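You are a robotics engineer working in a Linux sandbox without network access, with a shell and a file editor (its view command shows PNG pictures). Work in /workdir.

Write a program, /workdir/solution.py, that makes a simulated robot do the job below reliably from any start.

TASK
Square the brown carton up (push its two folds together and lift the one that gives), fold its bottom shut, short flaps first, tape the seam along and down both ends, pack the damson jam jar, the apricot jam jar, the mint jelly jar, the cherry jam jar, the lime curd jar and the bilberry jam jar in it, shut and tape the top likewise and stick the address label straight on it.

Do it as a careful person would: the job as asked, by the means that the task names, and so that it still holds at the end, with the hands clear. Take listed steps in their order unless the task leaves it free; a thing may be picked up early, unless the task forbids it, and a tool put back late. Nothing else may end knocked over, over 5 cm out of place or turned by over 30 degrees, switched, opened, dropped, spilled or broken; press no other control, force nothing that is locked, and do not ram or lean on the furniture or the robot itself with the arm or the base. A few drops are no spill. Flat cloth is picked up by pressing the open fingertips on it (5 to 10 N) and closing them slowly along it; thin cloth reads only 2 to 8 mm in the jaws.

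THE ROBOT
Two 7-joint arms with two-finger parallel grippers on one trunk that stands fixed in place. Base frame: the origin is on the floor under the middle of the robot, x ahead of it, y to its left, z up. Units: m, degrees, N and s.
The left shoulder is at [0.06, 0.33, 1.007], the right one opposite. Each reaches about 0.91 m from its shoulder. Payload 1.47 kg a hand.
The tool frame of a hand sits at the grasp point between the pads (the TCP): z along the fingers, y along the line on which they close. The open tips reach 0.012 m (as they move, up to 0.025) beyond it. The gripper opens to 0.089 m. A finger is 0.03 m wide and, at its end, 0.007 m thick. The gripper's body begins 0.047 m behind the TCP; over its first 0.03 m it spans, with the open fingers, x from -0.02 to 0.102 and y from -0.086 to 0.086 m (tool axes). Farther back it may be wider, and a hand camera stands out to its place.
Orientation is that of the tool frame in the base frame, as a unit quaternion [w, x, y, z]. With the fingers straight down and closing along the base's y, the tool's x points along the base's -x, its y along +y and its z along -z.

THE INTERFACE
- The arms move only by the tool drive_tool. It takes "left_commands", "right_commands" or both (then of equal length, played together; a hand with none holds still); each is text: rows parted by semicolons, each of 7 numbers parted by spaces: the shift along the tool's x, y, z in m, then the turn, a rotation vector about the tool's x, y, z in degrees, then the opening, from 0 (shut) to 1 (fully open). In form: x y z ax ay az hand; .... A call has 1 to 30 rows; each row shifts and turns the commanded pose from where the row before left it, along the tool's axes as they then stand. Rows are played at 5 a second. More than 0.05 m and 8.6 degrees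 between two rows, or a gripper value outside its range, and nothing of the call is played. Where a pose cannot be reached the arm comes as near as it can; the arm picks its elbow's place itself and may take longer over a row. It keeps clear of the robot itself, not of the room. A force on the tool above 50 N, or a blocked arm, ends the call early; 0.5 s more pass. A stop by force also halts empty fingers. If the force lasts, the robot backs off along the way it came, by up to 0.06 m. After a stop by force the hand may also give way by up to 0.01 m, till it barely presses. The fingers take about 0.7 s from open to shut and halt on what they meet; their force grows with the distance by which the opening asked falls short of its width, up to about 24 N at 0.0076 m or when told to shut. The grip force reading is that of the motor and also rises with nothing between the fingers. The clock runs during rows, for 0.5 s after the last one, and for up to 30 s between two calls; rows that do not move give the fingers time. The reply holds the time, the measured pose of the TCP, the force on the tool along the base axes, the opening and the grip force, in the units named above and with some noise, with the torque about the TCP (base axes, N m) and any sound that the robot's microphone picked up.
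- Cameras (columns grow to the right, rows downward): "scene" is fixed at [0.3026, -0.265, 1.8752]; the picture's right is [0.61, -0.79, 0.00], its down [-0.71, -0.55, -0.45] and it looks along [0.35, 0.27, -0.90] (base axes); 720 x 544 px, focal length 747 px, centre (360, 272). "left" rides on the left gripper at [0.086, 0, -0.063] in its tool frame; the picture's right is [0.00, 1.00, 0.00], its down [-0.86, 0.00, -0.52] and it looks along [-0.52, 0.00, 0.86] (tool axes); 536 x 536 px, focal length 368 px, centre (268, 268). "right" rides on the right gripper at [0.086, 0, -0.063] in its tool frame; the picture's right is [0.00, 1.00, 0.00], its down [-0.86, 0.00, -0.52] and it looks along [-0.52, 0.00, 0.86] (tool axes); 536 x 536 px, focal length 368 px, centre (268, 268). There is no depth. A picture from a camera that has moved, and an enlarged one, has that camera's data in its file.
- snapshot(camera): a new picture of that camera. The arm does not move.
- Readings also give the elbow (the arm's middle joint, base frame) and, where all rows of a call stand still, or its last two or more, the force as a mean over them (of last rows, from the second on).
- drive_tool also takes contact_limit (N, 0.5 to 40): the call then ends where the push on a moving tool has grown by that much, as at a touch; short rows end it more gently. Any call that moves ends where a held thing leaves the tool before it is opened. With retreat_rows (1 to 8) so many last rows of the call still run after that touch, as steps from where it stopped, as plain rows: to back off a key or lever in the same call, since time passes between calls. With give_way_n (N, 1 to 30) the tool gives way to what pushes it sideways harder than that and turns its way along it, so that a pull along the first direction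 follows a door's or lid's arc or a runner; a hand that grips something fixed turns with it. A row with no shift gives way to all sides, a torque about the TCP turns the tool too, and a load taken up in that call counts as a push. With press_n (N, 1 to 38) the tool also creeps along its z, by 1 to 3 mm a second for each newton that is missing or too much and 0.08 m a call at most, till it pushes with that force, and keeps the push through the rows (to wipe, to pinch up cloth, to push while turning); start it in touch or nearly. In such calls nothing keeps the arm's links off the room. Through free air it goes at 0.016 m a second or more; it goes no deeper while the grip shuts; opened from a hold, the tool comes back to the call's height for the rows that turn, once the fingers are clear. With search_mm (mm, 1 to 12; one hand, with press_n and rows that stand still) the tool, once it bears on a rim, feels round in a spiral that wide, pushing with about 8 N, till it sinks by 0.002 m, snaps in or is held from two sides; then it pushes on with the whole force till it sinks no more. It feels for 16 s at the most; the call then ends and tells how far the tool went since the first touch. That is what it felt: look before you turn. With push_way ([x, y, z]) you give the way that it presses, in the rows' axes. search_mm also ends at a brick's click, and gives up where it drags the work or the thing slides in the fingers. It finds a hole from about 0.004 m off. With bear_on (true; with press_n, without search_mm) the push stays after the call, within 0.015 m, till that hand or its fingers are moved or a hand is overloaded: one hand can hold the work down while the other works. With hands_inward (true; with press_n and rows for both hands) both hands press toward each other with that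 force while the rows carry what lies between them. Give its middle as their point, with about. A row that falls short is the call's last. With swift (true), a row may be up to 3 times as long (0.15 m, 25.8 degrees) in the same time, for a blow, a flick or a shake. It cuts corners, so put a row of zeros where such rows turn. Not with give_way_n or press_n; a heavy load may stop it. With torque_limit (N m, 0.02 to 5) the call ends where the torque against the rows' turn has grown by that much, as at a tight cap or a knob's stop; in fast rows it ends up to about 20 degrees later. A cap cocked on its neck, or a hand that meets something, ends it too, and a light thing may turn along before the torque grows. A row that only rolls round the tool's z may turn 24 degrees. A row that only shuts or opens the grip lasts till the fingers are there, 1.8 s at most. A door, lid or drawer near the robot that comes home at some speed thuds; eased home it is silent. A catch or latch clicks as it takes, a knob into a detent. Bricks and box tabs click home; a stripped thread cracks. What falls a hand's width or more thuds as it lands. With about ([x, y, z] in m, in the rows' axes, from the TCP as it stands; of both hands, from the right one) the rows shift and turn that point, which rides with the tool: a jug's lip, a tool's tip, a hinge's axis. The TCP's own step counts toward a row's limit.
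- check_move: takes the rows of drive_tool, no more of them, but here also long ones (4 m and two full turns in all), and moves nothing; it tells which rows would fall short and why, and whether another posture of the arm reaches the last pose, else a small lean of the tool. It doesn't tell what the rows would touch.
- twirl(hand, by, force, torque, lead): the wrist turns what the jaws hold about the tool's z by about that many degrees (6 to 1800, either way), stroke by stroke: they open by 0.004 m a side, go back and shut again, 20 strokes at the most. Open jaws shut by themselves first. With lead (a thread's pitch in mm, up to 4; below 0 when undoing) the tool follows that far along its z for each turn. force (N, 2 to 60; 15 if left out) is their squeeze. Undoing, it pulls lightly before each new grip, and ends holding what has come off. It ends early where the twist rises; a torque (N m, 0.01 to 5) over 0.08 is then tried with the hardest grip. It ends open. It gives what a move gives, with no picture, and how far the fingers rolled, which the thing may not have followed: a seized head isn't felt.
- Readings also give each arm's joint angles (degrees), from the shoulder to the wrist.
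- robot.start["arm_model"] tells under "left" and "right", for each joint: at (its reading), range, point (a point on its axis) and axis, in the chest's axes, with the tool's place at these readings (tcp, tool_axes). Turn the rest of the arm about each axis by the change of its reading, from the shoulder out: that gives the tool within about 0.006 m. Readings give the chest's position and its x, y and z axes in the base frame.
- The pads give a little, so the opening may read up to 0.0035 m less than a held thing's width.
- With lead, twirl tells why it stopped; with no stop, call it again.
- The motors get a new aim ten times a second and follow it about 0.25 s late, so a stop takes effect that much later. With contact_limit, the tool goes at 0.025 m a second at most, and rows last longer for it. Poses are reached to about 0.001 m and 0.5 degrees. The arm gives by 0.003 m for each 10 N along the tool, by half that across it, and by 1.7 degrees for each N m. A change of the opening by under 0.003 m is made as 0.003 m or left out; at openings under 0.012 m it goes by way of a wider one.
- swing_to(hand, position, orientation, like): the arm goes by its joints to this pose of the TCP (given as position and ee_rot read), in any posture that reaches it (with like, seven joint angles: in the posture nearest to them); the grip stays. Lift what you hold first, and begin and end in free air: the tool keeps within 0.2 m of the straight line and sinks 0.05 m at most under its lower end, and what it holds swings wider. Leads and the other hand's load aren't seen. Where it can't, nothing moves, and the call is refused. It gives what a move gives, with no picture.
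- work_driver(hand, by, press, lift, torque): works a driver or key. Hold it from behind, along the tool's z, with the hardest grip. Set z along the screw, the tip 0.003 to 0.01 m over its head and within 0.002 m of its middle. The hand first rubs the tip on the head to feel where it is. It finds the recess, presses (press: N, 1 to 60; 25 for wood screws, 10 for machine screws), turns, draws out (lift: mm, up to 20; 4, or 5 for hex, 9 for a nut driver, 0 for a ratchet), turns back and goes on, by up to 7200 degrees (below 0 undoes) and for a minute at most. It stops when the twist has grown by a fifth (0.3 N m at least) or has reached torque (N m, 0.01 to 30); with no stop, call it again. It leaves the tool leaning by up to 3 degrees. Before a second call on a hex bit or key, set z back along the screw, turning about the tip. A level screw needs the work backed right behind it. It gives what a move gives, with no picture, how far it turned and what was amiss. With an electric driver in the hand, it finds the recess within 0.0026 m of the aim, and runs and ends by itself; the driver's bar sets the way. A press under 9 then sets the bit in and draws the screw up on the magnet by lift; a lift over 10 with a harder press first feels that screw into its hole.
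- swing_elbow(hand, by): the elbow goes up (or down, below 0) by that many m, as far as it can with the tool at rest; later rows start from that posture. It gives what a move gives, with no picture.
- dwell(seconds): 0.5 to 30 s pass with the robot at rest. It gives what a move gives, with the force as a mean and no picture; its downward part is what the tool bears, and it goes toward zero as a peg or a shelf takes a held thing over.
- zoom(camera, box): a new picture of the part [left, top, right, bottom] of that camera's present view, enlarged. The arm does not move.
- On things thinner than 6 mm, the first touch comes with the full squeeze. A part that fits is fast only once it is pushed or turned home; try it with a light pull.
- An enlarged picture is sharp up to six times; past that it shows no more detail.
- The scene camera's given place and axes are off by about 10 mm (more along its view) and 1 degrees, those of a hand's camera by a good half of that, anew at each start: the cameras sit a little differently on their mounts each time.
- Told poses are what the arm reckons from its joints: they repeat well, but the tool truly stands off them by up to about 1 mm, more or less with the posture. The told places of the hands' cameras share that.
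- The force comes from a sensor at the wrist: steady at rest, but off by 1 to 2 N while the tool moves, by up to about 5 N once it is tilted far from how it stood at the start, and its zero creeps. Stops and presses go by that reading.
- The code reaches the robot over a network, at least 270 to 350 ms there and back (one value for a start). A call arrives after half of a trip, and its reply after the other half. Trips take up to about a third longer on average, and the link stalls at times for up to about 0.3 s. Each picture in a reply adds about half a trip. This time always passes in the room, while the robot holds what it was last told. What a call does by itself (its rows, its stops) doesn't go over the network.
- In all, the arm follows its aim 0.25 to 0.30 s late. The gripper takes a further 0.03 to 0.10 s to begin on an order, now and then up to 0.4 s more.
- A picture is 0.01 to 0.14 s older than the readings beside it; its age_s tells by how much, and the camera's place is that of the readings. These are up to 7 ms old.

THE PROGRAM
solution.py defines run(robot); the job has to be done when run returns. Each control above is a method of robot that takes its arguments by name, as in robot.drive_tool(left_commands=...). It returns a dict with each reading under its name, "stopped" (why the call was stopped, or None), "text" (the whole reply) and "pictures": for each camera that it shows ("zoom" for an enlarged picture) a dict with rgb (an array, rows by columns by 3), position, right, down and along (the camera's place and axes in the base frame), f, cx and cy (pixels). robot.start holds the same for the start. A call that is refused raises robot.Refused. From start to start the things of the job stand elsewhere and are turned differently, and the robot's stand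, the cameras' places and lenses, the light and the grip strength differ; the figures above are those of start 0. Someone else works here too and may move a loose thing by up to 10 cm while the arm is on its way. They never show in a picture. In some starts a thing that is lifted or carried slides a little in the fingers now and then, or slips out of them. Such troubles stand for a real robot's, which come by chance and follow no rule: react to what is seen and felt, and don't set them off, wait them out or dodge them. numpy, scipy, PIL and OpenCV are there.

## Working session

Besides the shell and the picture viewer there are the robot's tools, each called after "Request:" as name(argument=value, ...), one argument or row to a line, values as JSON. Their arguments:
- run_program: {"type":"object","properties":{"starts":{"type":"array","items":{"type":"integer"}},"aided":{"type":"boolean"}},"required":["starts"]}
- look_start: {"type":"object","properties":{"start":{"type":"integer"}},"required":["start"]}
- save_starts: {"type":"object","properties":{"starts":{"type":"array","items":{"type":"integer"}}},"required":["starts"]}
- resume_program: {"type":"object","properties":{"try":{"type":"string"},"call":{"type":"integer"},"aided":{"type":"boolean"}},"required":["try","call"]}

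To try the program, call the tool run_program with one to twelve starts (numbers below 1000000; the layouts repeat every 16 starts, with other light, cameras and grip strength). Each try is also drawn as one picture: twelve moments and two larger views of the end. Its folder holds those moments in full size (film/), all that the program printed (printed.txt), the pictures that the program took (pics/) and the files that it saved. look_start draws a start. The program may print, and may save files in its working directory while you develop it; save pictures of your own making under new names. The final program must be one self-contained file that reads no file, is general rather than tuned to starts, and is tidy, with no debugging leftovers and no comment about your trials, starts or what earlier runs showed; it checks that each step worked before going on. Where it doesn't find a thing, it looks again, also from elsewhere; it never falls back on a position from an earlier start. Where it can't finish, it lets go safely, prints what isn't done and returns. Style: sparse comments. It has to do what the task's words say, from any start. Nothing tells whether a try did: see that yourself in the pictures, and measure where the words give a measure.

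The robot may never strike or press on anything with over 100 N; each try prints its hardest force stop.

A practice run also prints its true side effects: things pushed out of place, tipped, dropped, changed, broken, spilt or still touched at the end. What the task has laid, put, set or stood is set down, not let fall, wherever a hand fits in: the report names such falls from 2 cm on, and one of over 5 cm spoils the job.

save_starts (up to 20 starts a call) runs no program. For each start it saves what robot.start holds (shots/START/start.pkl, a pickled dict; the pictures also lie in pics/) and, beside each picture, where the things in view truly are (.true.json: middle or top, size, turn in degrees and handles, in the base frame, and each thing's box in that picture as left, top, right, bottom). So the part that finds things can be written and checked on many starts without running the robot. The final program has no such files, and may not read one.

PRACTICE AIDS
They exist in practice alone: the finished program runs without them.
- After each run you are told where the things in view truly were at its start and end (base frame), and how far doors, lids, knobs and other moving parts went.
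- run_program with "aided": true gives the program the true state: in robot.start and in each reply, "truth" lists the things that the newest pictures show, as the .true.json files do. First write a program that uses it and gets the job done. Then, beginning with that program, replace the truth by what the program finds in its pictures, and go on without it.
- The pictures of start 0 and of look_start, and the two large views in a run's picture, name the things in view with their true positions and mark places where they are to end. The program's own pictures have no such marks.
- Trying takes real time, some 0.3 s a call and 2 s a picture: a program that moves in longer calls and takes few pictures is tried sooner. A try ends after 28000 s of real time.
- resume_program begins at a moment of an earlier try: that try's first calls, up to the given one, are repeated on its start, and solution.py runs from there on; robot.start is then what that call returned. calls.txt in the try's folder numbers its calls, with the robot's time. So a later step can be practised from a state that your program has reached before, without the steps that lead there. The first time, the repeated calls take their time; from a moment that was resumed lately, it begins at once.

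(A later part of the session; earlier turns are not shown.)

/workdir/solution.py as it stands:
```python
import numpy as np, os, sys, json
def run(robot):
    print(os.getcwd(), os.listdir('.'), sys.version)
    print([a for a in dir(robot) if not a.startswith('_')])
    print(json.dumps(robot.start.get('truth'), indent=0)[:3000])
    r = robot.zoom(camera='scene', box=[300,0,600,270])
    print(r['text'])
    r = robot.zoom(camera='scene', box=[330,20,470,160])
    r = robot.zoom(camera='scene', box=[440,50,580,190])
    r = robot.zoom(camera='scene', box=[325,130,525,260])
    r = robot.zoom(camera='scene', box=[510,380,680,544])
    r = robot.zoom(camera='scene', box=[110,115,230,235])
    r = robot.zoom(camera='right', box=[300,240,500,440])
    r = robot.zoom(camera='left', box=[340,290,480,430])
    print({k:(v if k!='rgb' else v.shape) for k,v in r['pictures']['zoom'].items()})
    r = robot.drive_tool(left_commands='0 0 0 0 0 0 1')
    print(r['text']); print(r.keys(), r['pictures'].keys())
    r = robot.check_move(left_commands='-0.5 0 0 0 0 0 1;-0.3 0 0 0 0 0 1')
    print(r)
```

View /workdir/tmp/a.png

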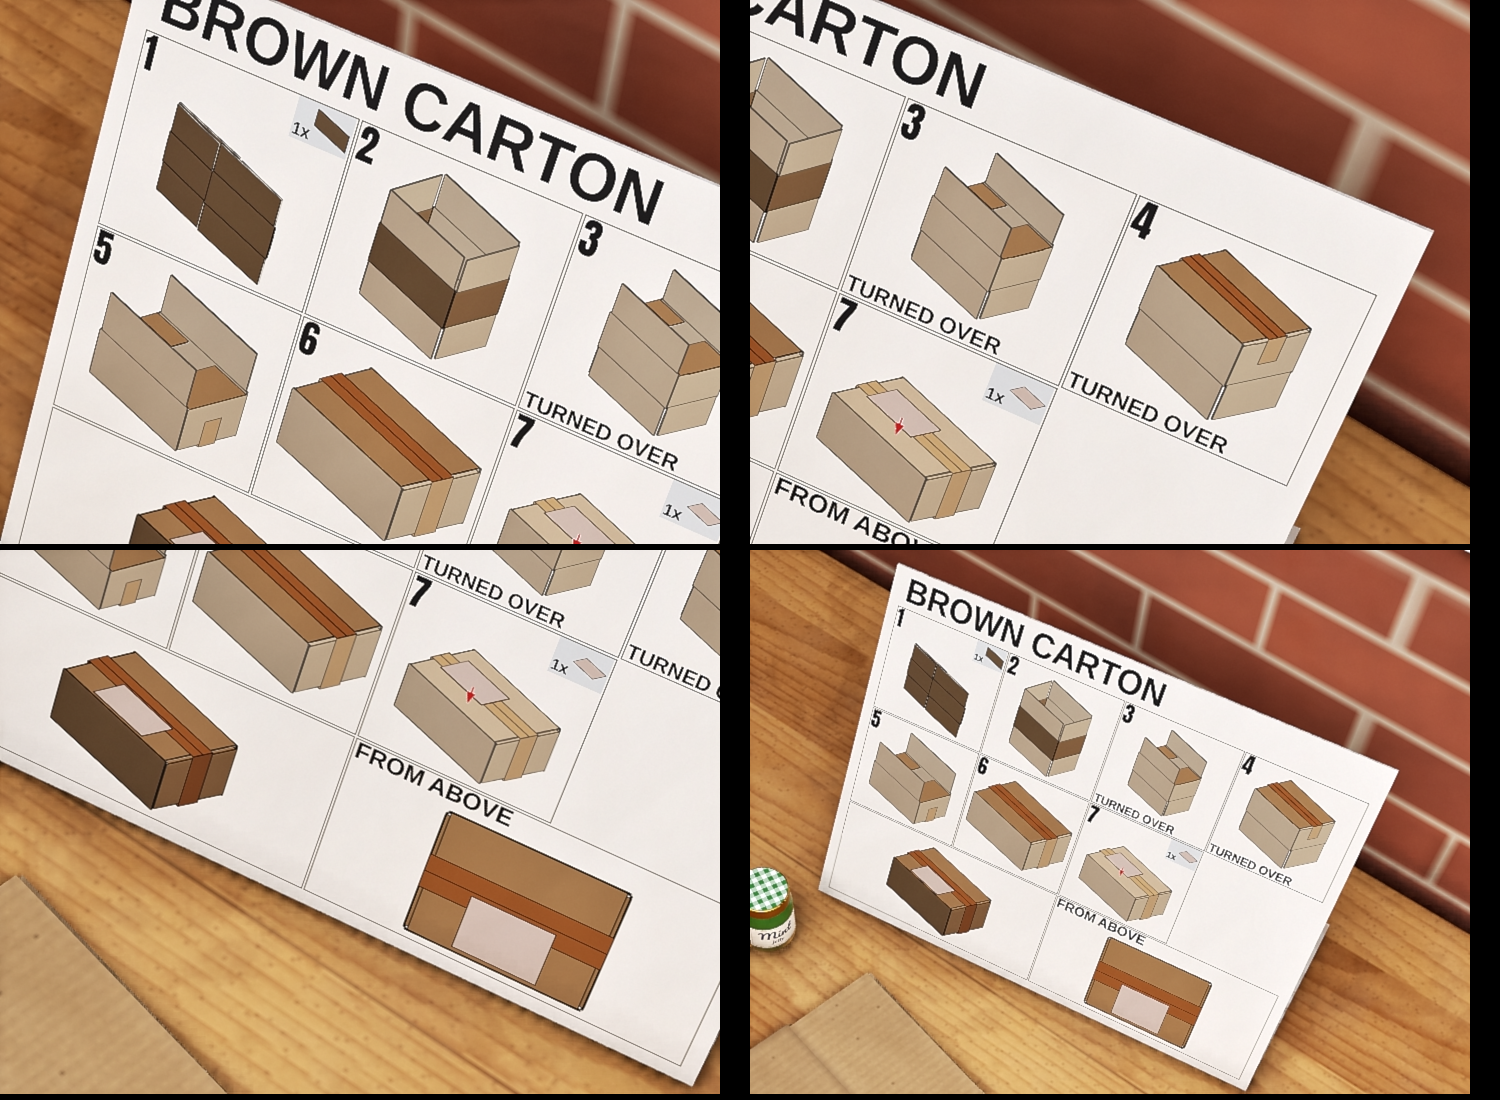

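View /workdir/tmp/b.png

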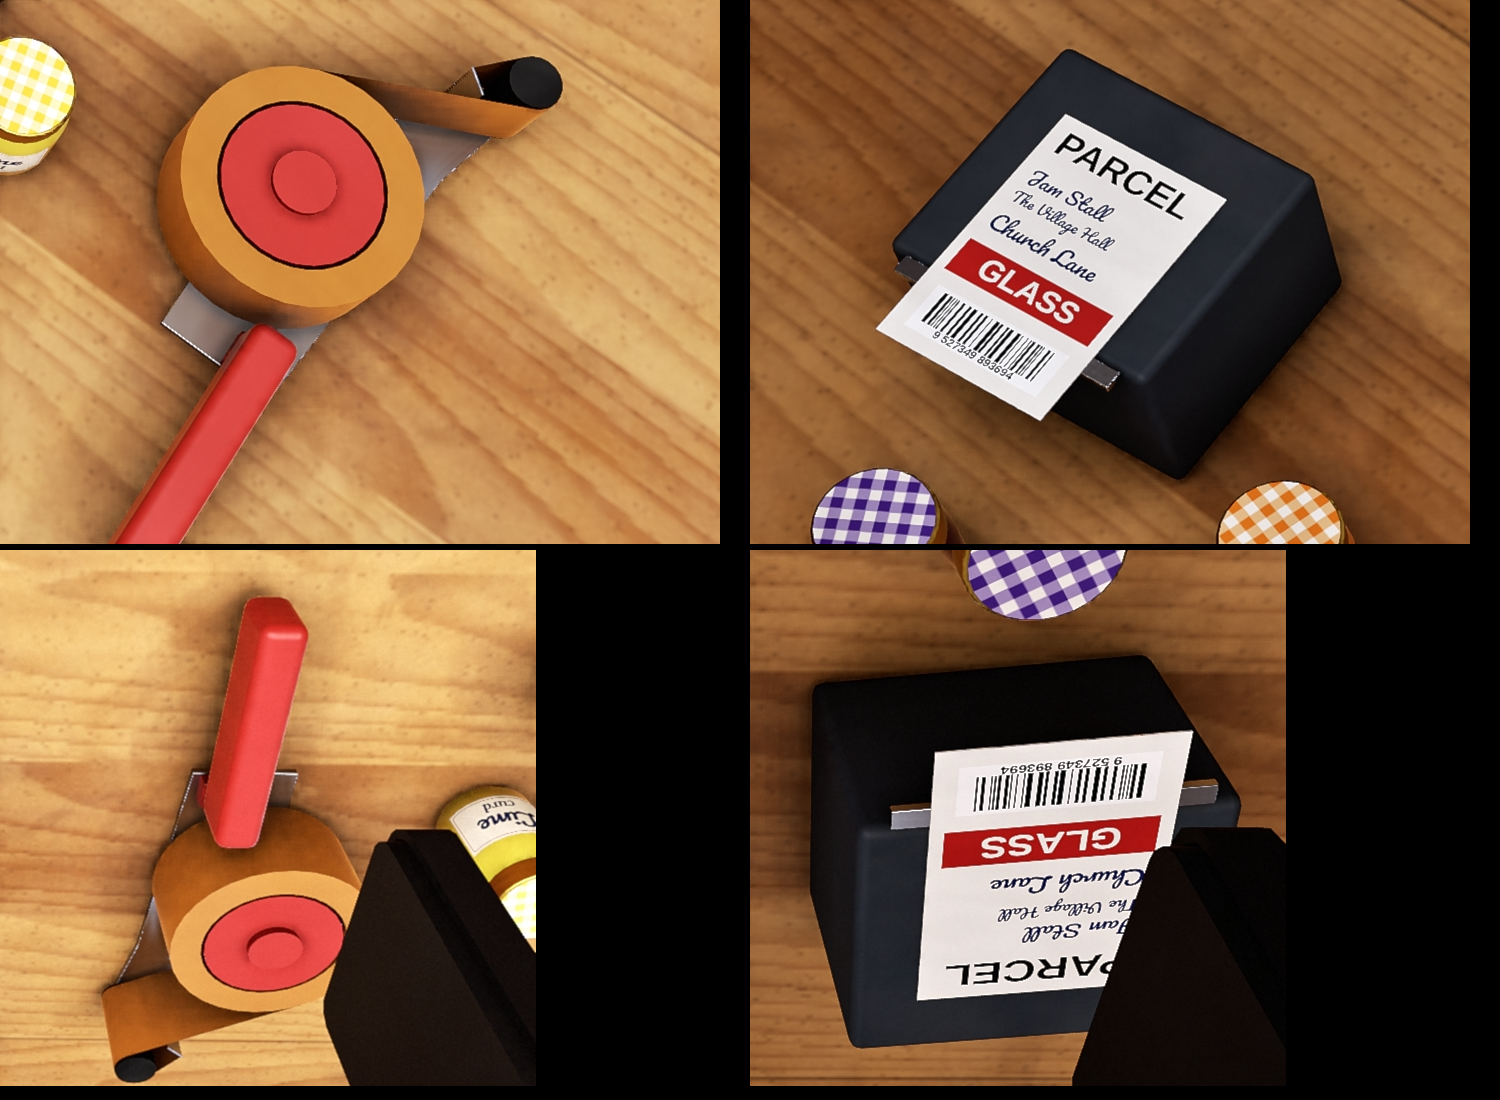

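```bash
mkdir -p /workdir/dev; cd /workdir/dev; cat > lib0.py <<'EOF'
import numpy as np
import cv2
from scipy.spatial.transform import Rotation as Rot
from scipy.optimize import least_squares

A = np.array
X, Y, Z = np.eye(3)
TABLE = 0.74


def unit(v):
    v = A(v, float)
    return v / np.linalg.norm(v)


def rot(axis, deg):
    return Rot.from_rotvec(unit(axis) * np.radians(deg)).as_matrix()


def frame(z, x=None, y=None):
    """Tool axes as columns, from the fingers' direction and one more axis."""
    z = unit(z)
    if x is None:
        x = unit(np.cross(y, z))
    else:
        x = unit(x - z * np.dot(x, z))
    return np.column_stack([x, np.cross(z, x), z])


def quat(R):
    x, y, z, w = Rot.from_matrix(R).as_quat()
    return [float(w), float(x), float(y), float(z)]


def mat(q):
    return Rot.from_quat([q[1], q[2], q[3], q[0]]).as_matrix()


DOWN = frame(-Z, x=-X)


class Bot:
    def __init__(self, robot):
        self.r = robot
        self.last = robot.start
        self.open = {h: None for h in ('left', 'right')}
        self.n = 0
        for h in self.open:
            self.open[h] = float(np.clip(self.last[h + '_opening'] / 0.0888, 0, 1))

    def call(self, name, **kw):
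        out = getattr(self.r, name)(**kw)
        self.n += 1
        if 'left_position' in out:
            self.last = out
        return out

    def pose(self, h):
        return A(self.last[h + '_position']), mat(self.last[h + '_ee_rot'])

    def force(self, h):
        return A(self.last.get(h + '_mean force', self.last[h + '_wrist_force']))

    def path(self, paths, step=0.04, turn=8.0, hold=0, **kw):
        """paths: hand -> list of (p, R, opening); lists are of equal length."""
        n = len(next(iter(paths.values())))
        cur = {h: (*self.pose(h), self.open[h]) for h in paths}
        rows = {h: [] for h in paths}
        for i in range(n):
            goal = {}
            m = 1
            for h in paths:
                w = tuple(paths[h][i]) + (None,) * 3
                goal[h] = tuple(c if g is None else g for g, c in zip(w[:3], cur[h]))
                d = np.linalg.norm(goal[h][0] - cur[h][0])
                a = np.degrees(Rot.from_matrix(cur[h][1].T @ goal[h][1]).magnitude())
                m = max(m, int(np.ceil(max(d / step, a / turn) - 1e-6)))
            for h in paths:
                p0, R0, o0 = cur[h]
                p1, R1, o1 = goal[h]
                rv = Rot.from_matrix(R0.T @ R1).as_rotvec() / m
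                R = R0
                for k in range(m):
                    rows[h].append([*(R.T @ (A(p1) - p0) / m), *np.degrees(rv), o0 + (o1 - o0) * (k + 1) / m])
                    R = R @ Rot.from_rotvec(rv).as_matrix()
                cur[h] = (A(p1, float), R1, o1)
        for h in paths:
            rows[h] += [[0] * 6 + [cur[h][2]]] * hold
        total = len(next(iter(rows.values())))
        for s in range(0, total, 30):
            args = {h + '_commands': ';'.join(' '.join('%.5f' % v for v in r) for r in rows[h][s:s + 30]) for h in paths}
            out = self.call('drive_tool', **args, **kw)
            for h in paths:
                self.open[h] = rows[h][s:s + 30][-1][6]
            if out['stopped']:
                break
        return out

    def move(self, h, p=None, R=None, o=None, **kw):
        return self.path({h: [(p, R, o)]}, **kw)

    def swing(self, h, p, R, like=None):
        kw = {} if like is None else {'like': [float(v) for v in like]}
        return self.call('swing_to', hand=h, position=[float(v) for v in p], orientation=quat(R), **kw)

    def snap(self, cam):
        return self.call('snapshot', camera=cam)['pictures'][cam]

    def zoom(self, cam, box):
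        return self.call('zoom', camera=cam, box=[int(v) for v in box])['pictures']['zoom']

    def show(self, tag=''):
        L = self.last
        s = '[%d t=%.0f] %s' % (self.n, L['clock'], tag)
        for h in ('left', 'right'):
            s += ' | %s p=%s F=%s o=%.4f' % (h[0], np.round(L[h + '_position'], 4).tolist(), np.round(self.force(h), 1).tolist(), L[h + '_opening'])
        if L.get('stopped'):
            s += ' STOP ' + str(L['stopped'])
        known = ('clock', 'left_', 'right_', 'chest', 'left joints', 'right joints')
        extra = [l for l in L['text'].split('\n') if l and not l.startswith(known)]
        print(s, *extra)


CAM_P = A([0.086, 0, -0.063])
CAM_ALONG = A([-0.5174, 0, 0.8557])


def look_pose(eye, target, right):
    """Tool pose that puts the hand camera at eye, looking at target."""
    al = unit(A(target) - A(eye))
    r = unit(right - al * np.dot(right, al))
    d = np.cross(al, r)
    C = np.column_stack([r, d, al])
    Ct = np.column_stack([Y, np.cross(CAM_ALONG, Y), CAM_ALONG])
    R = C @ Ct.T
    return A(eye) - R @ CAM_P, R


def project(pic, P):
    d = np.asarray(P, float) - pic['position']
    z = d @ pic['along']
    return np.stack([pic['cx'] + pic['f'] * (d @ pic['right']) / z, pic['cy'] + pic['f'] * (d @ pic['down']) / z], -1)


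def ray(pic, uv):
    uv = np.asarray(uv, float)
    return ((uv[..., :1] - pic['cx']) * pic['right'] + (uv[..., 1:] - pic['cy']) * pic['down']) / pic['f'] + pic['along']


def on_plane(pic, uv, z):
    d = ray(pic, uv)
    return pic['position'] + d * ((z - pic['position'][2]) / d[..., 2:])
EOF
cat > /workdir/dev/mk.sh <<'EOF'
#!/bin/bash
# usage: mk.sh file1 file2 ...
cd /workdir/dev; cat "$@" > /workdir/solution.py; python3 -m py_compile /workdir/solution.py
EOF
chmod +x mk.sh
cat > kin.py <<'EOF'
import numpy as np, pickle
from scipy.spatial.transform import Rotation as Rot
d=pickle.load(open('/workdir/shots/0/start.pkl','rb'))
for h in ['left','right']:
    m=d['arm_model'][h]
    pts=np.array(m['point']);ax=np.array(m['axis']);at=np.radians(m['at'])
    R=np.eye(3);t=np.zeros(3)
    print(h)
    for i in range(7):
        p=R@pts[i]+t;a=R@ax[i]
        print(np.round(p,4),np.round(a,3))
        Q=Rot.from_rotvec(a*-at[i]).as_matrix()
        R=Q@R;t=Q@(t-p)+p
    print(np.round(R@m['tcp']+t,4),np.round(R@np.array(m['tool_axes']).T,3), np.round(R@np.array(m['tool_axes']),3))
EOF
python3 kin.py
cat > e1.py <<'EOF'

def run(robot):
    b = Bot(robot)
    g = A([0.628, -0.385, 0.769])
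    b.move('right', *look_pose(g + [0, 0, 0.3], g, Y)); b.show('top'); b.snap('right')
    tip = g + [0.12, -0.04, 0]
    b.move('right', *look_pose(tip + [0, 0, 0.2], tip, Y)); b.show('tip'); b.snap('right')
    b.zoom('right', [168, 168, 368, 368])
    b.move('right', *look_pose(tip + [0, 0.03, 0.2], tip + [0,0.03,0], Y)); b.show('tip'); 
    b.zoom('right', [168, 168, 368, 368])
    b.move('right', *look_pose(g + [0, 0, 0.3], g, Y)); b.show('top')
    b.move('right', *look_pose(tip + [0, -0.15, 0.2], tip, Y)); b.show('side');  b.zoom('right', [168, 168, 368, 368])
    b.move('right', *look_pose(tip + [0, 0.18, 0.2], tip, Y)); b.show('side2');  b.zoom('right', [168, 168, 368, 368])
    b.move('right', *look_pose(g + [0, -0.25, 0.2], g, Y)); b.show('side3'); b.snap('right')
    b.snap('scene')
EOF
./mk.sh lib0.py e1.py
```

```text
left
[0.06 0.33 0.  ] [ 0.  0. -1.]
[0.06 0.33 0.  ] [-0.  1.  0.]
[0.06  0.33  0.293] [ 0. -0. -1.]
[0.1125 0.33   0.293 ] [0. 1. 0.]
[0.035  0.33   0.6355] [ 0.  0. -1.]
[0.035  0.33   0.6355] [0. 1. 0.]
[-0.041   0.33    0.7325] [-0.  0. -1.]
[-0.041   0.33    0.8823] [[-1. -0.  0.]
 [ 0. -1. -0.]
 [ 0. -0.  1.]] [[-1.    -0.    -0.001]
 [ 0.    -1.    -0.   ]
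 [-0.001 -0.     1.   ]]
right
[ 0.06 -0.33  0.  ] [0. 0. 1.]
[ 0.06 -0.33  0.  ] [-0.  1.  0.]
[ 0.0599 -0.33    0.293 ] [-0.  0.  1.]
[ 0.1125 -0.33    0.293 ] [0. 1. 0.]
[ 0.035  -0.33    0.6354] [-0. -0.  1.]
[ 0.035  -0.33    0.6354] [0. 1. 0.]
[-0.041  -0.3301  0.7324] [ 0. -0.  1.]
[-0.041  -0.3301  0.8822] [[-1. -0.  0.]
 [ 0. -1. -0.]
 [ 0. -0.  1.]] [[-1.    -0.    -0.001]
 [ 0.    -1.    -0.   ]
 [-0.001 -0.     1.   ]]
```

Request:
run_program(
  starts=[12],
  aided=true,
)

```text
start 12: the program ran to its end; ended at 14 s after 15 calls; force stops 0; side effects: none; picture: runs/004_start12/film.png
truly, at the start (base frame, m): damson jam jar middle [0.608, 0.275, 0.772], turned -130.0 degrees; brown carton inside top [0.621, 0.073, 0.828], turned -89.0 degrees; apricot jam jar middle [0.443, 0.223, 0.772], turned 60.0 degrees; mint jelly jar middle [0.73, 0.318, 0.772], turned -174.0 degrees; cherry jam jar middle [0.529, -0.245, 0.772], turned 107.0 degrees; lime curd jar middle [0.609, -0.259, 0.772], turned -66.0 degrees; bilberry jam jar middle [0.759, -0.239, 0.772], turned 138.0 degrees; address label middle [0.56, 0.422, 0.816], turned -74.0 degrees; brown carton back bottom flap middle [0.573, -0.098, 0.752], turned to 0.0 degrees (shut 90.0, open 0.0); brown carton right bottom flap middle [0.578, -0.133, 0.745], turned to -0.0 degrees (shut 90.0, open 0.0); brown carton back wall middle [0.667, -0.097, 0.752], turned to 178.0 degrees (shut 90.0, open 0.0); brown carton front bottom flap middle [0.571, 0.072, 0.742], turned to 0.0 degrees (shut 90.0, open 0.0); brown carton left bottom flap middle [0.575, 0.107, 0.749], turned to 0.0 degrees (shut 90.0, open 0.0); red tape gun middle [0.628, -0.385, 0.769], turned 0.0 degrees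; brown carton back top flap middle [0.761, -0.095, 0.752], turned to 0.0 degrees (shut 90.0, open 0.0); brown carton left wall middle [0.665, 0.108, 0.749], turned to 2.0 degrees (shut 90.0, open 0.0)
truly, at the end (base frame, m): damson jam jar middle [0.608, 0.275, 0.772], turned -130.0 degrees; brown carton inside top [0.621, 0.073, 0.828], turned -89.0 degrees; apricot jam jar middle [0.443, 0.223, 0.772], turned 60.0 degrees; mint jelly jar middle [0.73, 0.318, 0.772], turned -174.0 degrees; cherry jam jar middle [0.529, -0.245, 0.772], turned 107.0 degrees; lime curd jar middle [0.609, -0.259, 0.772], turned -66.0 degrees; bilberry jam jar middle [0.759, -0.239, 0.772], turned 138.0 degrees; address label middle [0.56, 0.422, 0.816], turned -74.0 degrees; red tape gun middle [0.628, -0.385, 0.769], turned 0.0 degrees; brown carton right wall middle [0.668, -0.132, 0.745], turned to 2.0 degrees (shut 90.0, open 0.0); brown carton right bottom flap middle [0.578, -0.133, 0.745], turned to -0.0 degrees (shut 90.0, open 0.0); brown carton back wall middle [0.667, -0.097, 0.752], turned to 178.0 degrees (shut 90.0, open 0.0); brown carton back bottom flap middle [0.573, -0.098, 0.752], turned to 0.0 degrees (shut 90.0, open 0.0); brown carton back top flap middle [0.761, -0.095, 0.752], turned to 0.0 degrees (shut 90.0, open 0.0); brown carton left bottom flap middle [0.575, 0.107, 0.749], turned to 0.0 degrees (shut 90.0, open 0.0); brown carton front bottom flap middle [0.571, 0.072, 0.742], turned to 0.0 degrees (shut 90.0, open 0.0)
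truly, parts that move: brown carton back bottom flap turns from 90 (shut) to 0 (open) degrees: 0 at the start, 0 to 0 on the way, 0 at the end; brown carton right bottom flap turns from 90 (shut) to 0 (open) degrees: -0 at the start, -0 to -0 on the way, -0 at the end; brown carton back wall turns from 90 (shut) to 0 (open) degrees: 178 at the start, 178 to 178 on the way, 178 at the end; brown carton front bottom flap turns from 90 (shut) to 0 (open) degrees: 0 at the start, 0 to 0 on the way, 0 at the end; brown carton left bottom flap turns from 90 (shut) to 0 (open) degrees: 0 at the start, 0 to 0 on the way, 0 at the end; brown carton back top flap turns from 90 (shut) to 0 (open) degrees: 0 at the start, 0 to 0 on the way, 0 at the end; brown carton left wall turns from 90 (shut) to 0 (open) degrees: 2 at the start, 2 to 2 on the way, 2 at the end; brown carton right wall turns from 90 (shut) to 0 (open) degrees: 2 at the start, 2 to 2 on the way, 2 at the end
[1 t=3] top | l p=[0.353, 0.1696, 1.1061] F=[0.2, -0.3, 0.3] o=0.0888 | r p=[0.6286, -0.3435, 0.9805] F=[-0.3, 0.2, 0.5] o=0.0888 right hand out of reach, approached as far as the arm can: row 8 (row 8: joint 7 at its end (1 is at the shoulder); short by 0.022 m and 2.0 degrees)
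[3 t=5] tip | l p=[0.353, 0.1695, 1.1061] F=[0.2, -0.5, 0.2] o=0.0888 | r p=[0.6286, -0.3437, 0.9798] F=[-0.4, 0.2, 0.3] o=0.0888 right hand out of reach, approached as far as the arm can: row 1 (row 1: joint 7 at its end (1 is at the shoulder); short by 0.034 m and 1.0 degrees)
[6 t=7] tip | l p=[0.3529, 0.1695, 1.1061] F=[0.1, -0.2, 0.4] o=0.0888 | r p=[0.6287, -0.3447, 0.9783] F=[-0.5, 0.0, 0.6] o=0.0888 right hand out of reach, approached as far as the arm can: row 1 (row 1: joint 7 at its end (1 is at the shoulder); short by 0.033 m and 1.0 degrees)
[8 t=9] top | l p=[0.353, 0.1696, 1.106] F=[0.2, -0.4, 0.2] o=0.0888 | r p=[0.6282, -0.3454, 0.9777] F=[0.0, 0.6, 0.5] o=0.0888 right hand out of reach, approached as far as the arm can: row 1 (row 1: joint 7 at its end (1 is at the shoulder); short by 0.028 m and 3.0 degrees)
[9 t=10] side | l p=[0.353, 0.1695, 1.1061] F=[0.2, -0.3, 0.3] o=0.0888 | r p=[0.6286, -0.347, 0.9763] F=[-0.4, 0.3, 0.3] o=0.0888 right hand out of reach, approached as far as the arm can: row 1 (row 1: joint 7 at its end (1 is at the shoulder); short by 0.035 m and 5.0 degrees)
[11 t=11] side2 | l p=[0.3529, 0.1695, 1.1061] F=[0.2, -0.4, 0.2] o=0.0888 | r p=[0.6288, -0.3467, 0.9747] F=[-0.2, 0.2, 0.3] o=0.0888 right hand out of reach, approached as far as the arm can: row 1 (row 1: joint 7 at its end (1 is at the shoulder); short by 0.029 m and 7.0 degrees)
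[13 t=13] side3 | l p=[0.3529, 0.1695, 1.1061] F=[0.3, -0.4, 0.0] o=0.0888 | r p=[0.6291, -0.3503, 0.9736] F=[-0.4, 0.2, 0.4] o=0.0888 right hand out of reach, approached as far as the arm can: row 1 (row 1: joint 7 at its end (1 is at the shoulder); short by 0.028 m and 6.0 degrees)
```

```bash
cd /workdir/dev; cat > e1.py <<'EOF'

def run(robot):
    b = Bot(robot)
    g = A([0.628, -0.385, 0.769])
    b.swing('right', *look_pose(g + [0, 0, 0.3], g, -Y), like=[0,0,0,90,0,90,0]); b.show('top'); b.snap('right'); print(b.last['right_joint angles'])
    tip = g + [0.12, -0.04, 0]
    b.move('right', *look_pose(tip + [0, 0, 0.2], tip, -Y)); b.show('tip'); 
    b.zoom('right', [168, 168, 368, 368])
    b.move('right', *look_pose(tip + [0, -0.15, 0.2], tip, -Y)); b.show('side');  b.zoom('right', [188, 188, 348, 348])
    b.move('right', *look_pose(tip + [0, 0.18, 0.2], tip, -Y)); b.show('side2');  b.zoom('right', [188, 188, 348, 348])
    b.move('right', *look_pose(tip + [0.15, 0., 0.2], tip, -Y)); b.show('front');  b.zoom('right', [188, 188, 348, 348])
    b.move('right', *look_pose(g + [0, -0.2, 0.2], g, -Y)); b.show('side3'); b.snap('right')
    b.move('right', *look_pose(g + [0, -0.25, 0.1], g, -X)); b.show('side3'); b.snap('right')
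    b.snap('scene')
EOF
./mk.sh lib0.py e1.py
cat > /workdir/dev/sheet.py <<'EOF'
import sys, glob
from PIL import Image, ImageDraw
# usage: sheet.py out cols width files...
out, cols, w = sys.argv[1], int(sys.argv[2]), int(sys.argv[3])
fs = sys.argv[4:]
ims = [Image.open(f).convert('RGB') for f in fs]
ims = [i.resize((w, int(i.size[1] * w / i.size[0])), Image.LANCZOS) for i in ims]
h = max(i.size[1] for i in ims)
rows = (len(ims) + cols - 1) // cols
W = Image.new('RGB', (cols * w, rows * h))
for k, i in enumerate(ims):
    d = ImageDraw.Draw(i); d.rectangle([0, 0, 130, 12], fill='black'); d.text((2, 0), fs[k].split('/')[-1][:-4], fill='white')
    W.paste(i, ((k % cols) * w, (k // cols) * h))
W.save(out)
EOF
cat > /workdir/dev/last.sh <<'EOF'
#!/bin/bash
ls -d /workdir/runs/*/ | sort -t/ -k4 -n | tail -1
EOF
chmod +x last.sh
```

```text
(no output)
```

Request:
run_program(
  starts=[12],
)

```text
start 12: the program ran to its end; ended at 25 s after 15 calls; force stops 0; side effects: none; picture: runs/005_start12/film.png
truly, at the start (base frame, m): damson jam jar middle [0.608, 0.275, 0.772], turned -130.0 degrees; brown carton inside top [0.621, 0.073, 0.828], turned -89.0 degrees; apricot jam jar middle [0.443, 0.223, 0.772], turned 60.0 degrees; mint jelly jar middle [0.73, 0.318, 0.772], turned -174.0 degrees; cherry jam jar middle [0.529, -0.245, 0.772], turned 107.0 degrees; lime curd jar middle [0.609, -0.259, 0.772], turned -66.0 degrees; bilberry jam jar middle [0.759, -0.239, 0.772], turned 138.0 degrees; address label middle [0.56, 0.422, 0.816], turned -74.0 degrees; brown carton back bottom flap middle [0.573, -0.098, 0.752], turned to 0.0 degrees (shut 90.0, open 0.0); brown carton right bottom flap middle [0.578, -0.133, 0.745], turned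 to -0.0 degrees (shut 90.0, open 0.0); brown carton back wall middle [0.667, -0.097, 0.752], turned to 178.0 degrees (shut 90.0, open 0.0); brown carton front bottom flap middle [0.571, 0.072, 0.742], turned to 0.0 degrees (shut 90.0, open 0.0); brown carton left bottom flap middle [0.575, 0.107, 0.749], turned to 0.0 degrees (shut 90.0, open 0.0); red tape gun middle [0.628, -0.385, 0.769], turned 0.0 degrees; brown carton back top flap middle [0.761, -0.095, 0.752], turned to 0.0 degrees (shut 90.0, open 0.0); brown carton left wall middle [0.665, 0.108, 0.749], turned to 2.0 degrees (shut 90.0, open 0.0)
truly, at the end (base frame, m): damson jam jar middle [0.608, 0.275, 0.772], turned -130.0 degrees; brown carton inside top [0.621, 0.073, 0.828], turned -89.0 degrees; apricot jam jar middle [0.443, 0.223, 0.772], turned 60.0 degrees; mint jelly jar middle [0.73, 0.318, 0.772], turned -174.0 degrees; cherry jam jar middle [0.529, -0.245, 0.772], turned 107.0 degrees; lime curd jar middle [0.609, -0.259, 0.772], turned -66.0 degrees; bilberry jam jar middle [0.759, -0.239, 0.772], turned 138.0 degrees; address label middle [0.56, 0.422, 0.816], turned -74.0 degrees; red tape gun middle [0.628, -0.385, 0.769], turned 0.0 degrees; brown carton right bottom flap middle [0.578, -0.133, 0.745], turned to -0.0 degrees (shut 90.0, open 0.0); brown carton left bottom flap middle [0.575, 0.107, 0.749], turned to 0.0 degrees (shut 90.0, open 0.0); brown carton front bottom flap middle [0.571, 0.072, 0.742], turned to 0.0 degrees (shut 90.0, open 0.0); brown carton back wall middle [0.667, -0.097, 0.752], turned to 178.0 degrees (shut 90.0, open 0.0)
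truly, parts that move: brown carton back bottom flap turns from 90 (shut) to 0 (open) degrees: 0 at the start, 0 to 0 on the way, 0 at the end; brown carton right bottom flap turns from 90 (shut) to 0 (open) degrees: -0 at the start, -0 to -0 on the way, -0 at the end; brown carton back wall turns from 90 (shut) to 0 (open) degrees: 178 at the start, 178 to 178 on the way, 178 at the end; brown carton front bottom flap turns from 90 (shut) to 0 (open) degrees: 0 at the start, 0 to 0 on the way, 0 at the end; brown carton left bottom flap turns from 90 (shut) to 0 (open) degrees: 0 at the start, 0 to 0 on the way, 0 at the end; brown carton back top flap turns from 90 (shut) to 0 (open) degrees: 0 at the start, 0 to 0 on the way, 0 at the end; brown carton left wall turns from 90 (shut) to 0 (open) degrees: 2 at the start, 2 to 2 on the way, 2 at the end; brown carton right wall turns from 90 (shut) to 0 (open) degrees: 2 at the start, 2 to 2 on the way, 2 at the end
[1 t=4] top | l p=[0.3529, 0.1695, 1.1061] F=[0.2, -0.4, 0.0] o=0.0888 | r p=[0.5866, -0.3847, 0.9704] F=[0.7, -0.4, -0.2] o=0.0888
[-66.0, -9.9, 59.8, 133.9, 29.6, 22.3, -28.8]
[3 t=6] tip | l p=[0.3529, 0.1696, 1.1061] F=[0.3, -0.1, 0.2] o=0.0888 | r p=[0.7076, -0.426, 0.8709] F=[1.1, -0.5, -0.2] o=0.0888
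[5 t=9] side | l p=[0.353, 0.1693, 1.1061] F=[0.1, -0.1, 0.0] o=0.0888 | r p=[0.7071, -0.5158, 0.8904] F=[1.1, -0.7, -0.5] o=0.0888
[7 t=13] side2 | l p=[0.3529, 0.1696, 1.1061] F=[0.1, -0.2, 0.2] o=0.0888 | r p=[0.7068, -0.3107, 0.8968] F=[0.7, -0.9, -0.4] o=0.0888
[9 t=16] front | l p=[0.353, 0.1695, 1.1061] F=[0.5, -0.1, 0.1] o=0.0888 | r p=[0.7811, -0.3966, 0.9096] F=[0.5, 0.1, 0.0] o=0.0888 right hand out of reach, approached as far as the arm can: row 6 (row 6: the arm is stretched; short by 0.017 m and 6.0 degrees)
[11 t=19] side3 | l p=[0.353, 0.1696, 1.106] F=[0.5, 0.1, -0.3] o=0.0888 | r p=[0.5881, -0.5144, 0.9005] F=[1.2, -0.2, -0.4] o=0.0888
[13 t=23] side3 | l p=[0.3531, 0.1696, 1.1061] F=[-0.2, -0.1, -0.2] o=0.0888 | r p=[0.628, -0.529, 0.8703] F=[0.4, 0.4, -0.1] o=0.0888
```

```bash
cd $(/workdir/dev/last.sh); pwd; ls pics/*.png; python3 /workdir/dev/sheet.py /workdir/tmp/a.png 3 536 $(ls pics/*.png | grep -v 000_ | grep -v scene)
```

```text
/workdir/runs/005_start12
pics/000_left.png
pics/000_right.png
pics/000_scene.png
pics/002_right.png
pics/005_zoom.png
pics/007_zoom.png
pics/010_zoom.png
pics/012_zoom.png
pics/015_right.png
pics/017_right.png
pics/018_scene.png
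```

View /workdir/tmp/a.png

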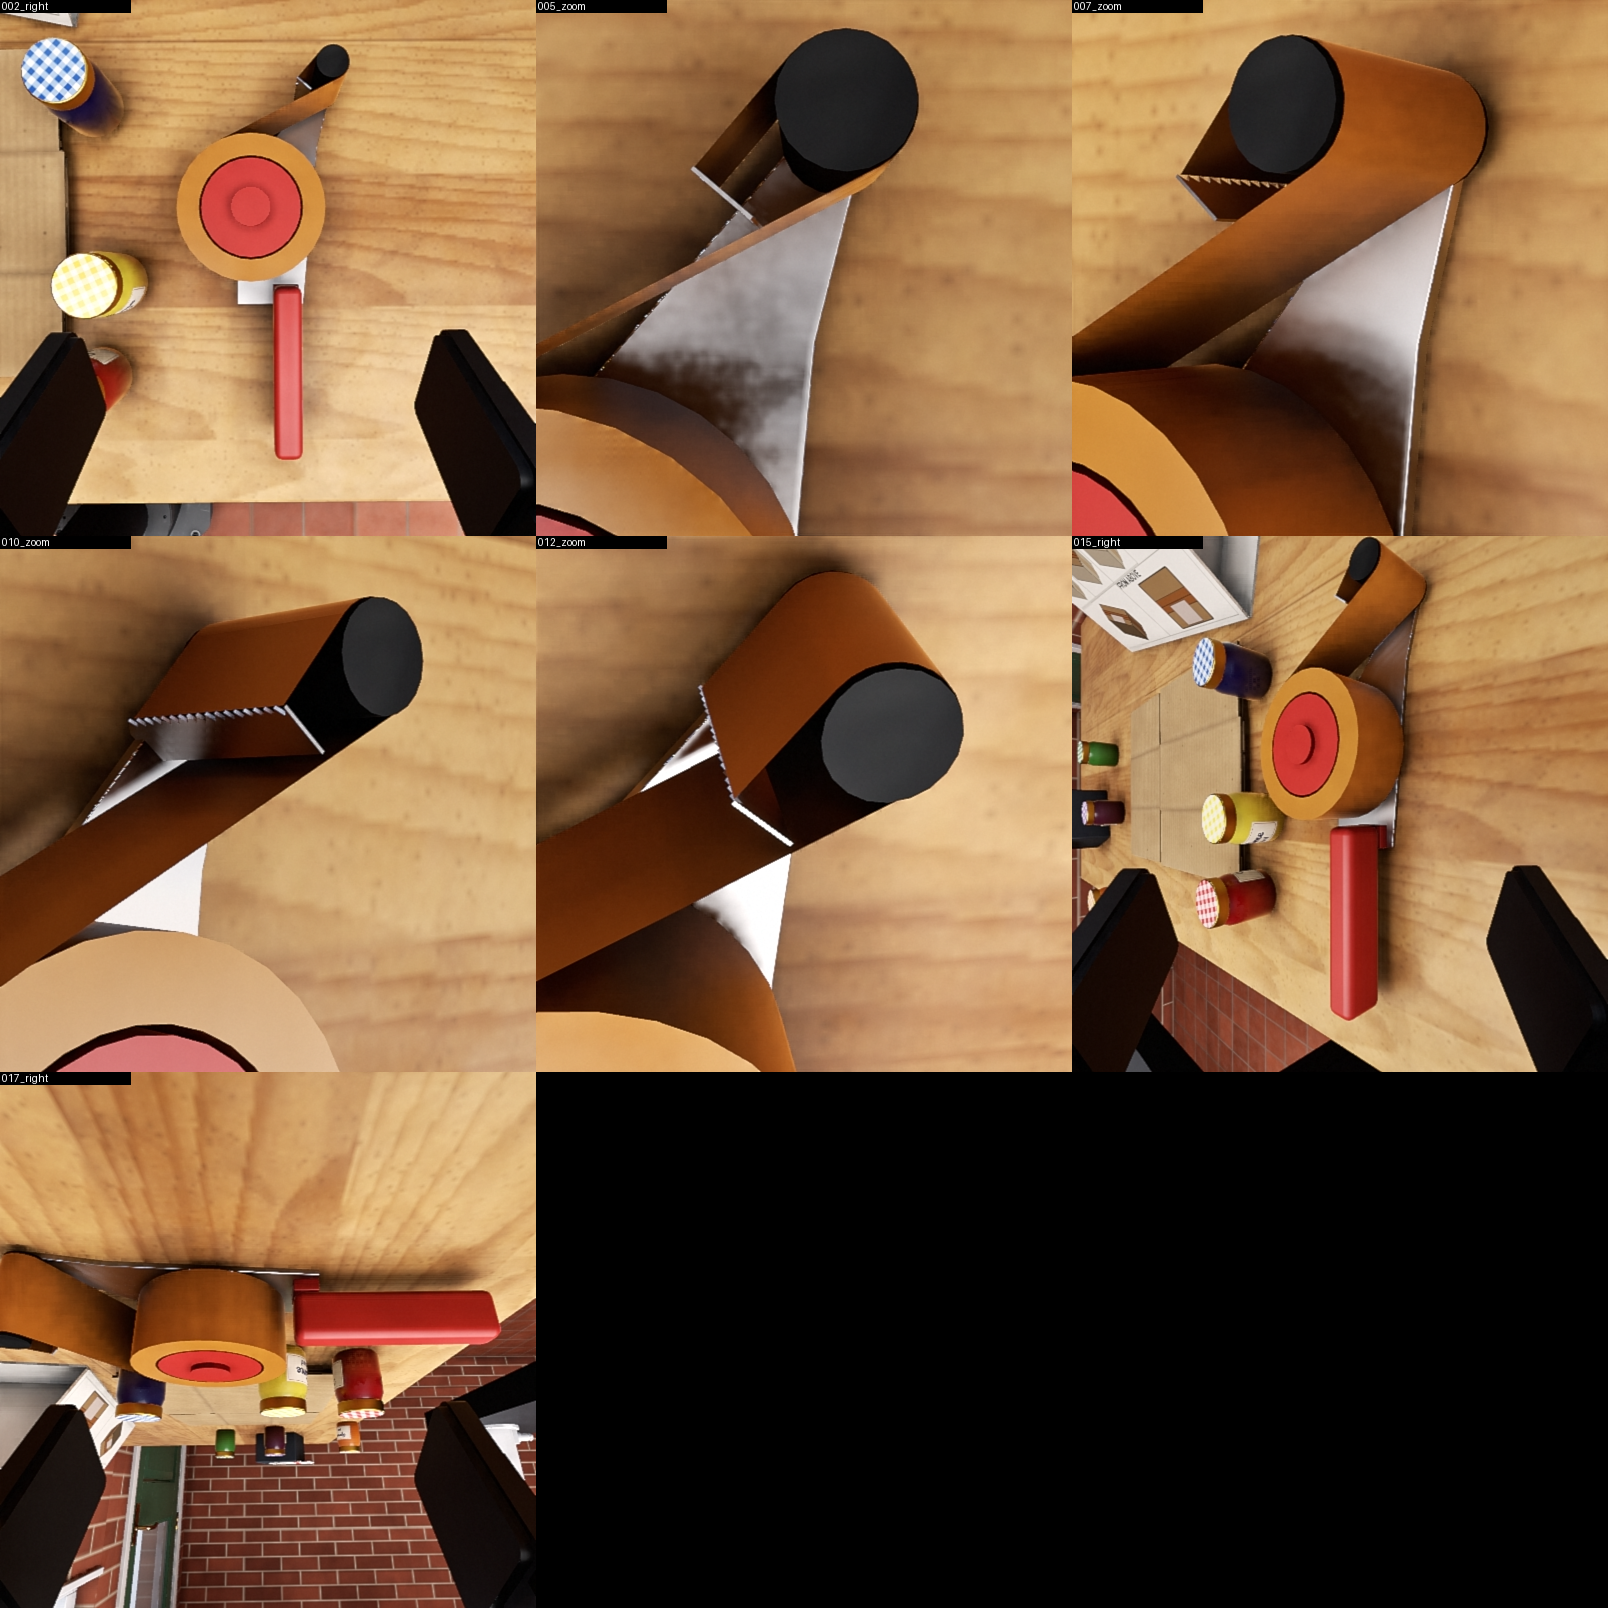

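```bash
cd /workdir/dev; cat > vis.py <<'EOF'
import json, numpy as np, cv2
exec(open('/workdir/dev/lib0.py').read())
def load(f):
    f = f[:-4] if f.endswith('.png') else f
    d = json.load(open(f + '.json'))
    p = {k: (np.array(v) if isinstance(v, list) else v) for k, v in d.items()}
    p['rgb'] = cv2.imread(f + '.png')[:, :, ::-1].copy()
    return p
def tri(obs):
    M = np.zeros((3, 3)); v = np.zeros(3)
    for pic, uv in obs:
        d = unit(ray(pic, uv)); Q = np.eye(3) - np.outer(d, d)
        M += Q; v += Q @ pic['position']
    return np.linalg.solve(M, v)
EOF
python3 - <<'EOF'
exec(open('/workdir/dev/vis.py').read())
d='/workdir/runs/005_start12/pics/'
a,b,c,e,f,g,h=[load(d+n) for n in ['002_right','005_zoom','007_zoom','010_zoom','012_zoom','015_right','017_right']]
np.set_printoptions(precision=4,suppress=True)
print('roller top',tri([(b,(846-536,99)),(c,(1285-1072,105)),(e,(382,656-536)),(f,(892-536,735-536))]))
print('blade tip top',tri([(b,(693-536,169)),(c,(1178-1072,177)),(e,(287,708-536)),(f,(733-536,802-536))]))
print('blade root top',tri([(b,(751-536,218)),(e,(323,752-536)),(f,(792-536,844-536))]))
print('blade tip bot',tri([(e,(130,721-536)),(f,(700-536,687-536))]))
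print('hub',tri([(a,(250,206)),(g,(1301-1072,743-536)),(h,(210,1375-1072))]))
for n,uv,z in [('roller',(331,61),.794),('rollerR',(349,61),.794),('rollL',(177,207),.793),('rollR',(325,207),.793),('rollT',(251,133),.793),('h1',(274,287),.787),('h2',(301,287),.787),('h3',(275,458),.787),('h4',(302,458),.787),('pl',(238,303),.742),('pr',(304,303),.742)]:
    print(n,on_plane(a,uv,z))
print('roller r', on_plane(b,(775-536,99),.794),on_plane(b,(918-536,99),.794))
print('handle end', tri([(a,(302,458)),(g,(1347-1072,1018-536)),(h,(499,1326-1072))]), tri([(a,(303,455)),(g,(1378-1072,1003-536)),(h,(492,1292-1072))]))
EOF
cat > e1.py <<'EOF'

def run(robot):
    b = Bot(robot)
    p = A([0.5, 0.05, 1.0])
    R = frame(-Z, x=X)
    b.swing('left', p, R, like=[0,0,0,90,0,90,0]); b.show()
    t = p + [0, 0, 0.08]
    b.swing('right', *look_pose(t + [0, -0.33, 0.0], t, X), like=[0,0,0,90,0,90,0]); b.show(); b.snap('right')
    b.move('left', o=0, hold=4); b.snap('right')
    b.move('left', R=frame(-Z, x=Y)); b.snap('right')
    b.move('left', o=1, hold=4); b.snap('right')
    b.move('left', o=0.5, hold=4); b.snap('right')
    b.zoom('right', [208,300,328,420])
    b.move('left', R=frame(-Z, x=X)); b.zoom('right', [208,300,328,420])
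    b.move('left', o=0, hold=4); b.move('left', R=frame(-Z, x=Y)); b.zoom('right', [208,300,328,420])
EOF
./mk.sh lib0.py e1.py
```

```text
roller top [ 0.7825 -0.433   0.7953]
blade tip top [ 0.7706 -0.4064  0.7949]
blade root top [ 0.7621 -0.4169  0.7939]
blade tip bot [ 0.7706 -0.4068  0.7424]
hub [ 0.6768 -0.3702  0.791 ]
roller [ 0.7872 -0.4326  0.794 ]
rollerR [ 0.7872 -0.4461  0.794 ]
rollL [ 0.678  -0.3171  0.793 ]
rollR [ 0.678  -0.4282  0.793 ]
rollT [ 0.7336 -0.3726  0.793 ]
h1 [ 0.6176 -0.39    0.787 ]
h2 [ 0.6176 -0.4107  0.787 ]
h3 [ 0.4866 -0.3907  0.787 ]
h4 [ 0.4866 -0.4114  0.787 ]
pl [ 0.6012 -0.3587  0.742 ]
pr [ 0.6012 -0.4174  0.742 ]
roller r [ 0.7828 -0.421   0.794 ] [ 0.7828 -0.4463  0.794 ]
handle end [ 0.4781 -0.4099  0.7726] [ 0.475  -0.4123  0.7463]
```

Request:
run_program(
  starts=[0],
)

```text
start 0: the program crashed; ended at 5 s after 2 calls; force stops 0; side effects: none; picture: runs/006_start0/film.png
truly, at the start (base frame, m): damson jam jar middle [0.541, 0.4, 0.772], turned -57.0 degrees; brown carton inside top [0.614, 0.098, 0.828], turned -103.0 degrees; apricot jam jar middle [0.628, 0.28, 0.772], turned 77.0 degrees; mint jelly jar middle [0.796, 0.273, 0.772], turned -26.0 degrees; cherry jam jar middle [0.567, -0.23, 0.772], turned -108.0 degrees; lime curd jar middle [0.673, -0.253, 0.772], turned -77.0 degrees; bilberry jam jar middle [0.878, -0.228, 0.772], turned 134.0 degrees; address label middle [0.658, 0.421, 0.816], turned -83.0 degrees; brown carton left bottom flap middle [0.578, 0.142, 0.749], turned to 0.0 degrees (shut 90.0, open 0.0); brown carton front bottom flap middle [0.566, 0.108, 0.742], turned to 0.0 degrees (shut 90.0, open 0.0); brown carton left wall middle [0.666, 0.122,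 0.749], turned to 2.0 degrees (shut 90.0, open 0.0)
truly, at the end (base frame, m): damson jam jar middle [0.541, 0.4, 0.772], turned -57.0 degrees; brown carton inside top [0.614, 0.098, 0.828], turned -103.0 degrees; apricot jam jar middle [0.628, 0.28, 0.772], turned 77.0 degrees; mint jelly jar middle [0.796, 0.273, 0.772], turned -26.0 degrees; cherry jam jar middle [0.567, -0.23, 0.772], turned -108.0 degrees; lime curd jar middle [0.673, -0.253, 0.772], turned -77.0 degrees; bilberry jam jar middle [0.878, -0.228, 0.772], turned 134.0 degrees; address label middle [0.658, 0.421, 0.816], turned -83.0 degrees; brown carton back bottom flap middle [0.529, -0.057, 0.752], turned to 0.0 degrees (shut 90.0, open 0.0); brown carton front bottom flap middle [0.566, 0.108, 0.742], turned to 0.0 degrees (shut 90.0, open 0.0); brown carton left bottom flap middle [0.578, 0.142, 0.749], turned to 0.0 degrees (shut 90.0, open 0.0); brown carton right bottom flap middle [0.525, -0.092, 0.745], turned to -0.0 degrees (shut 90.0, open 0.0); brown carton back wall middle [0.621, -0.078, 0.752], turned to 178.0 degrees (shut 90.0, open 0.0); brown carton left wall middle [0.666, 0.122, 0.749], turned to 2.0 degrees (shut 90.0, open 0.0); brown carton back top flap middle [0.712, -0.099, 0.752], turned to 0.0 degrees (shut 90.0, open 0.0); brown carton front top flap middle [0.75, 0.067, 0.742], turned to 0.0 degrees (shut 90.0, open 0.0)
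truly, parts that move: brown carton left bottom flap turns from 90 (shut) to 0 (open) degrees: 0 at the start, 0 to 0 on the way, 0 at the end; brown carton front bottom flap turns from 90 (shut) to 0 (open) degrees: 0 at the start, 0 to 0 on the way, 0 at the end; brown carton left wall turns from 90 (shut) to 0 (open) degrees: 2 at the start, 2 to 2 on the way, 2 at the end; brown carton back bottom flap turns from 90 (shut) to 0 (open) degrees: 0 at the start, 0 to 0 on the way, 0 at the end; brown carton right bottom flap turns from 90 (shut) to 0 (open) degrees: -0 at the start, -0 to -0 on the way, -0 at the end; brown carton back wall turns from 90 (shut) to 0 (open) degrees: 178 at the start, 178 to 178 on the way, 178 at the end; brown carton back top flap turns from 90 (shut) to 0 (open) degrees: 0 at the start, 0 to 0 on the way, 0 at the end; brown carton front top flap turns from 90 (shut) to 0 (open) degrees: 0 at the start, 0 to 0 on the way, 0 at the end
[1 t=5]  | l p=[0.4994, 0.0497, 0.9999] F=[-0.2, 0.2, 0.0] o=0.0888 | r p=[0.388, -0.5598, 1.0859] F=[-0.7, 0.3, -0.1] o=0.0888
Traceback (most recent call last):
  File "solution.py", line 160, in run
    b.swing('right', *look_pose(t + [0, -0.33, 0.0], t, X), like=[0,0,0,90,0,90,0]); b.show(); b.snap('right')
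    ~~~~~~~^^^^^^^^^^^^^^^^^^^^^^^^^^^^^^^^^^^^^^^^^^^^^^^^^^^^^^^^^^^^^^^^^^^^^^^^
  File "solution.py", line 104, in swing
    return self.call('swing_to', hand=h, position=[float(v) for v in p], orientation=quat(R), **kw)
           ~~~~~~~~~^^^^^^^^^^^^^^^^^^^^^^^^^^^^^^^^^^^^^^^^^^^^^^^^^^^^^^^^^^^^^^^^^^^^^^^^^^^^^^^
  File "solution.py", line 52, in call
    out = getattr(self.r, name)(**kw)
Refused: it found no way there; nothing moved
```

```bash
cd $(/workdir/dev/last.sh); pwd; python3 /workdir/dev/sheet.py /workdir/tmp/a.png 4 480 $(ls pics/*.png | grep -v 000_ | grep -v scene)
```

```text
/workdir/runs/006_start0Traceback (most recent call last):
  File "/workdir/dev/sheet.py", line 8, in <module>
    h = max(i.size[1] for i in ims)
ValueError: max() iterable argument is empty
```

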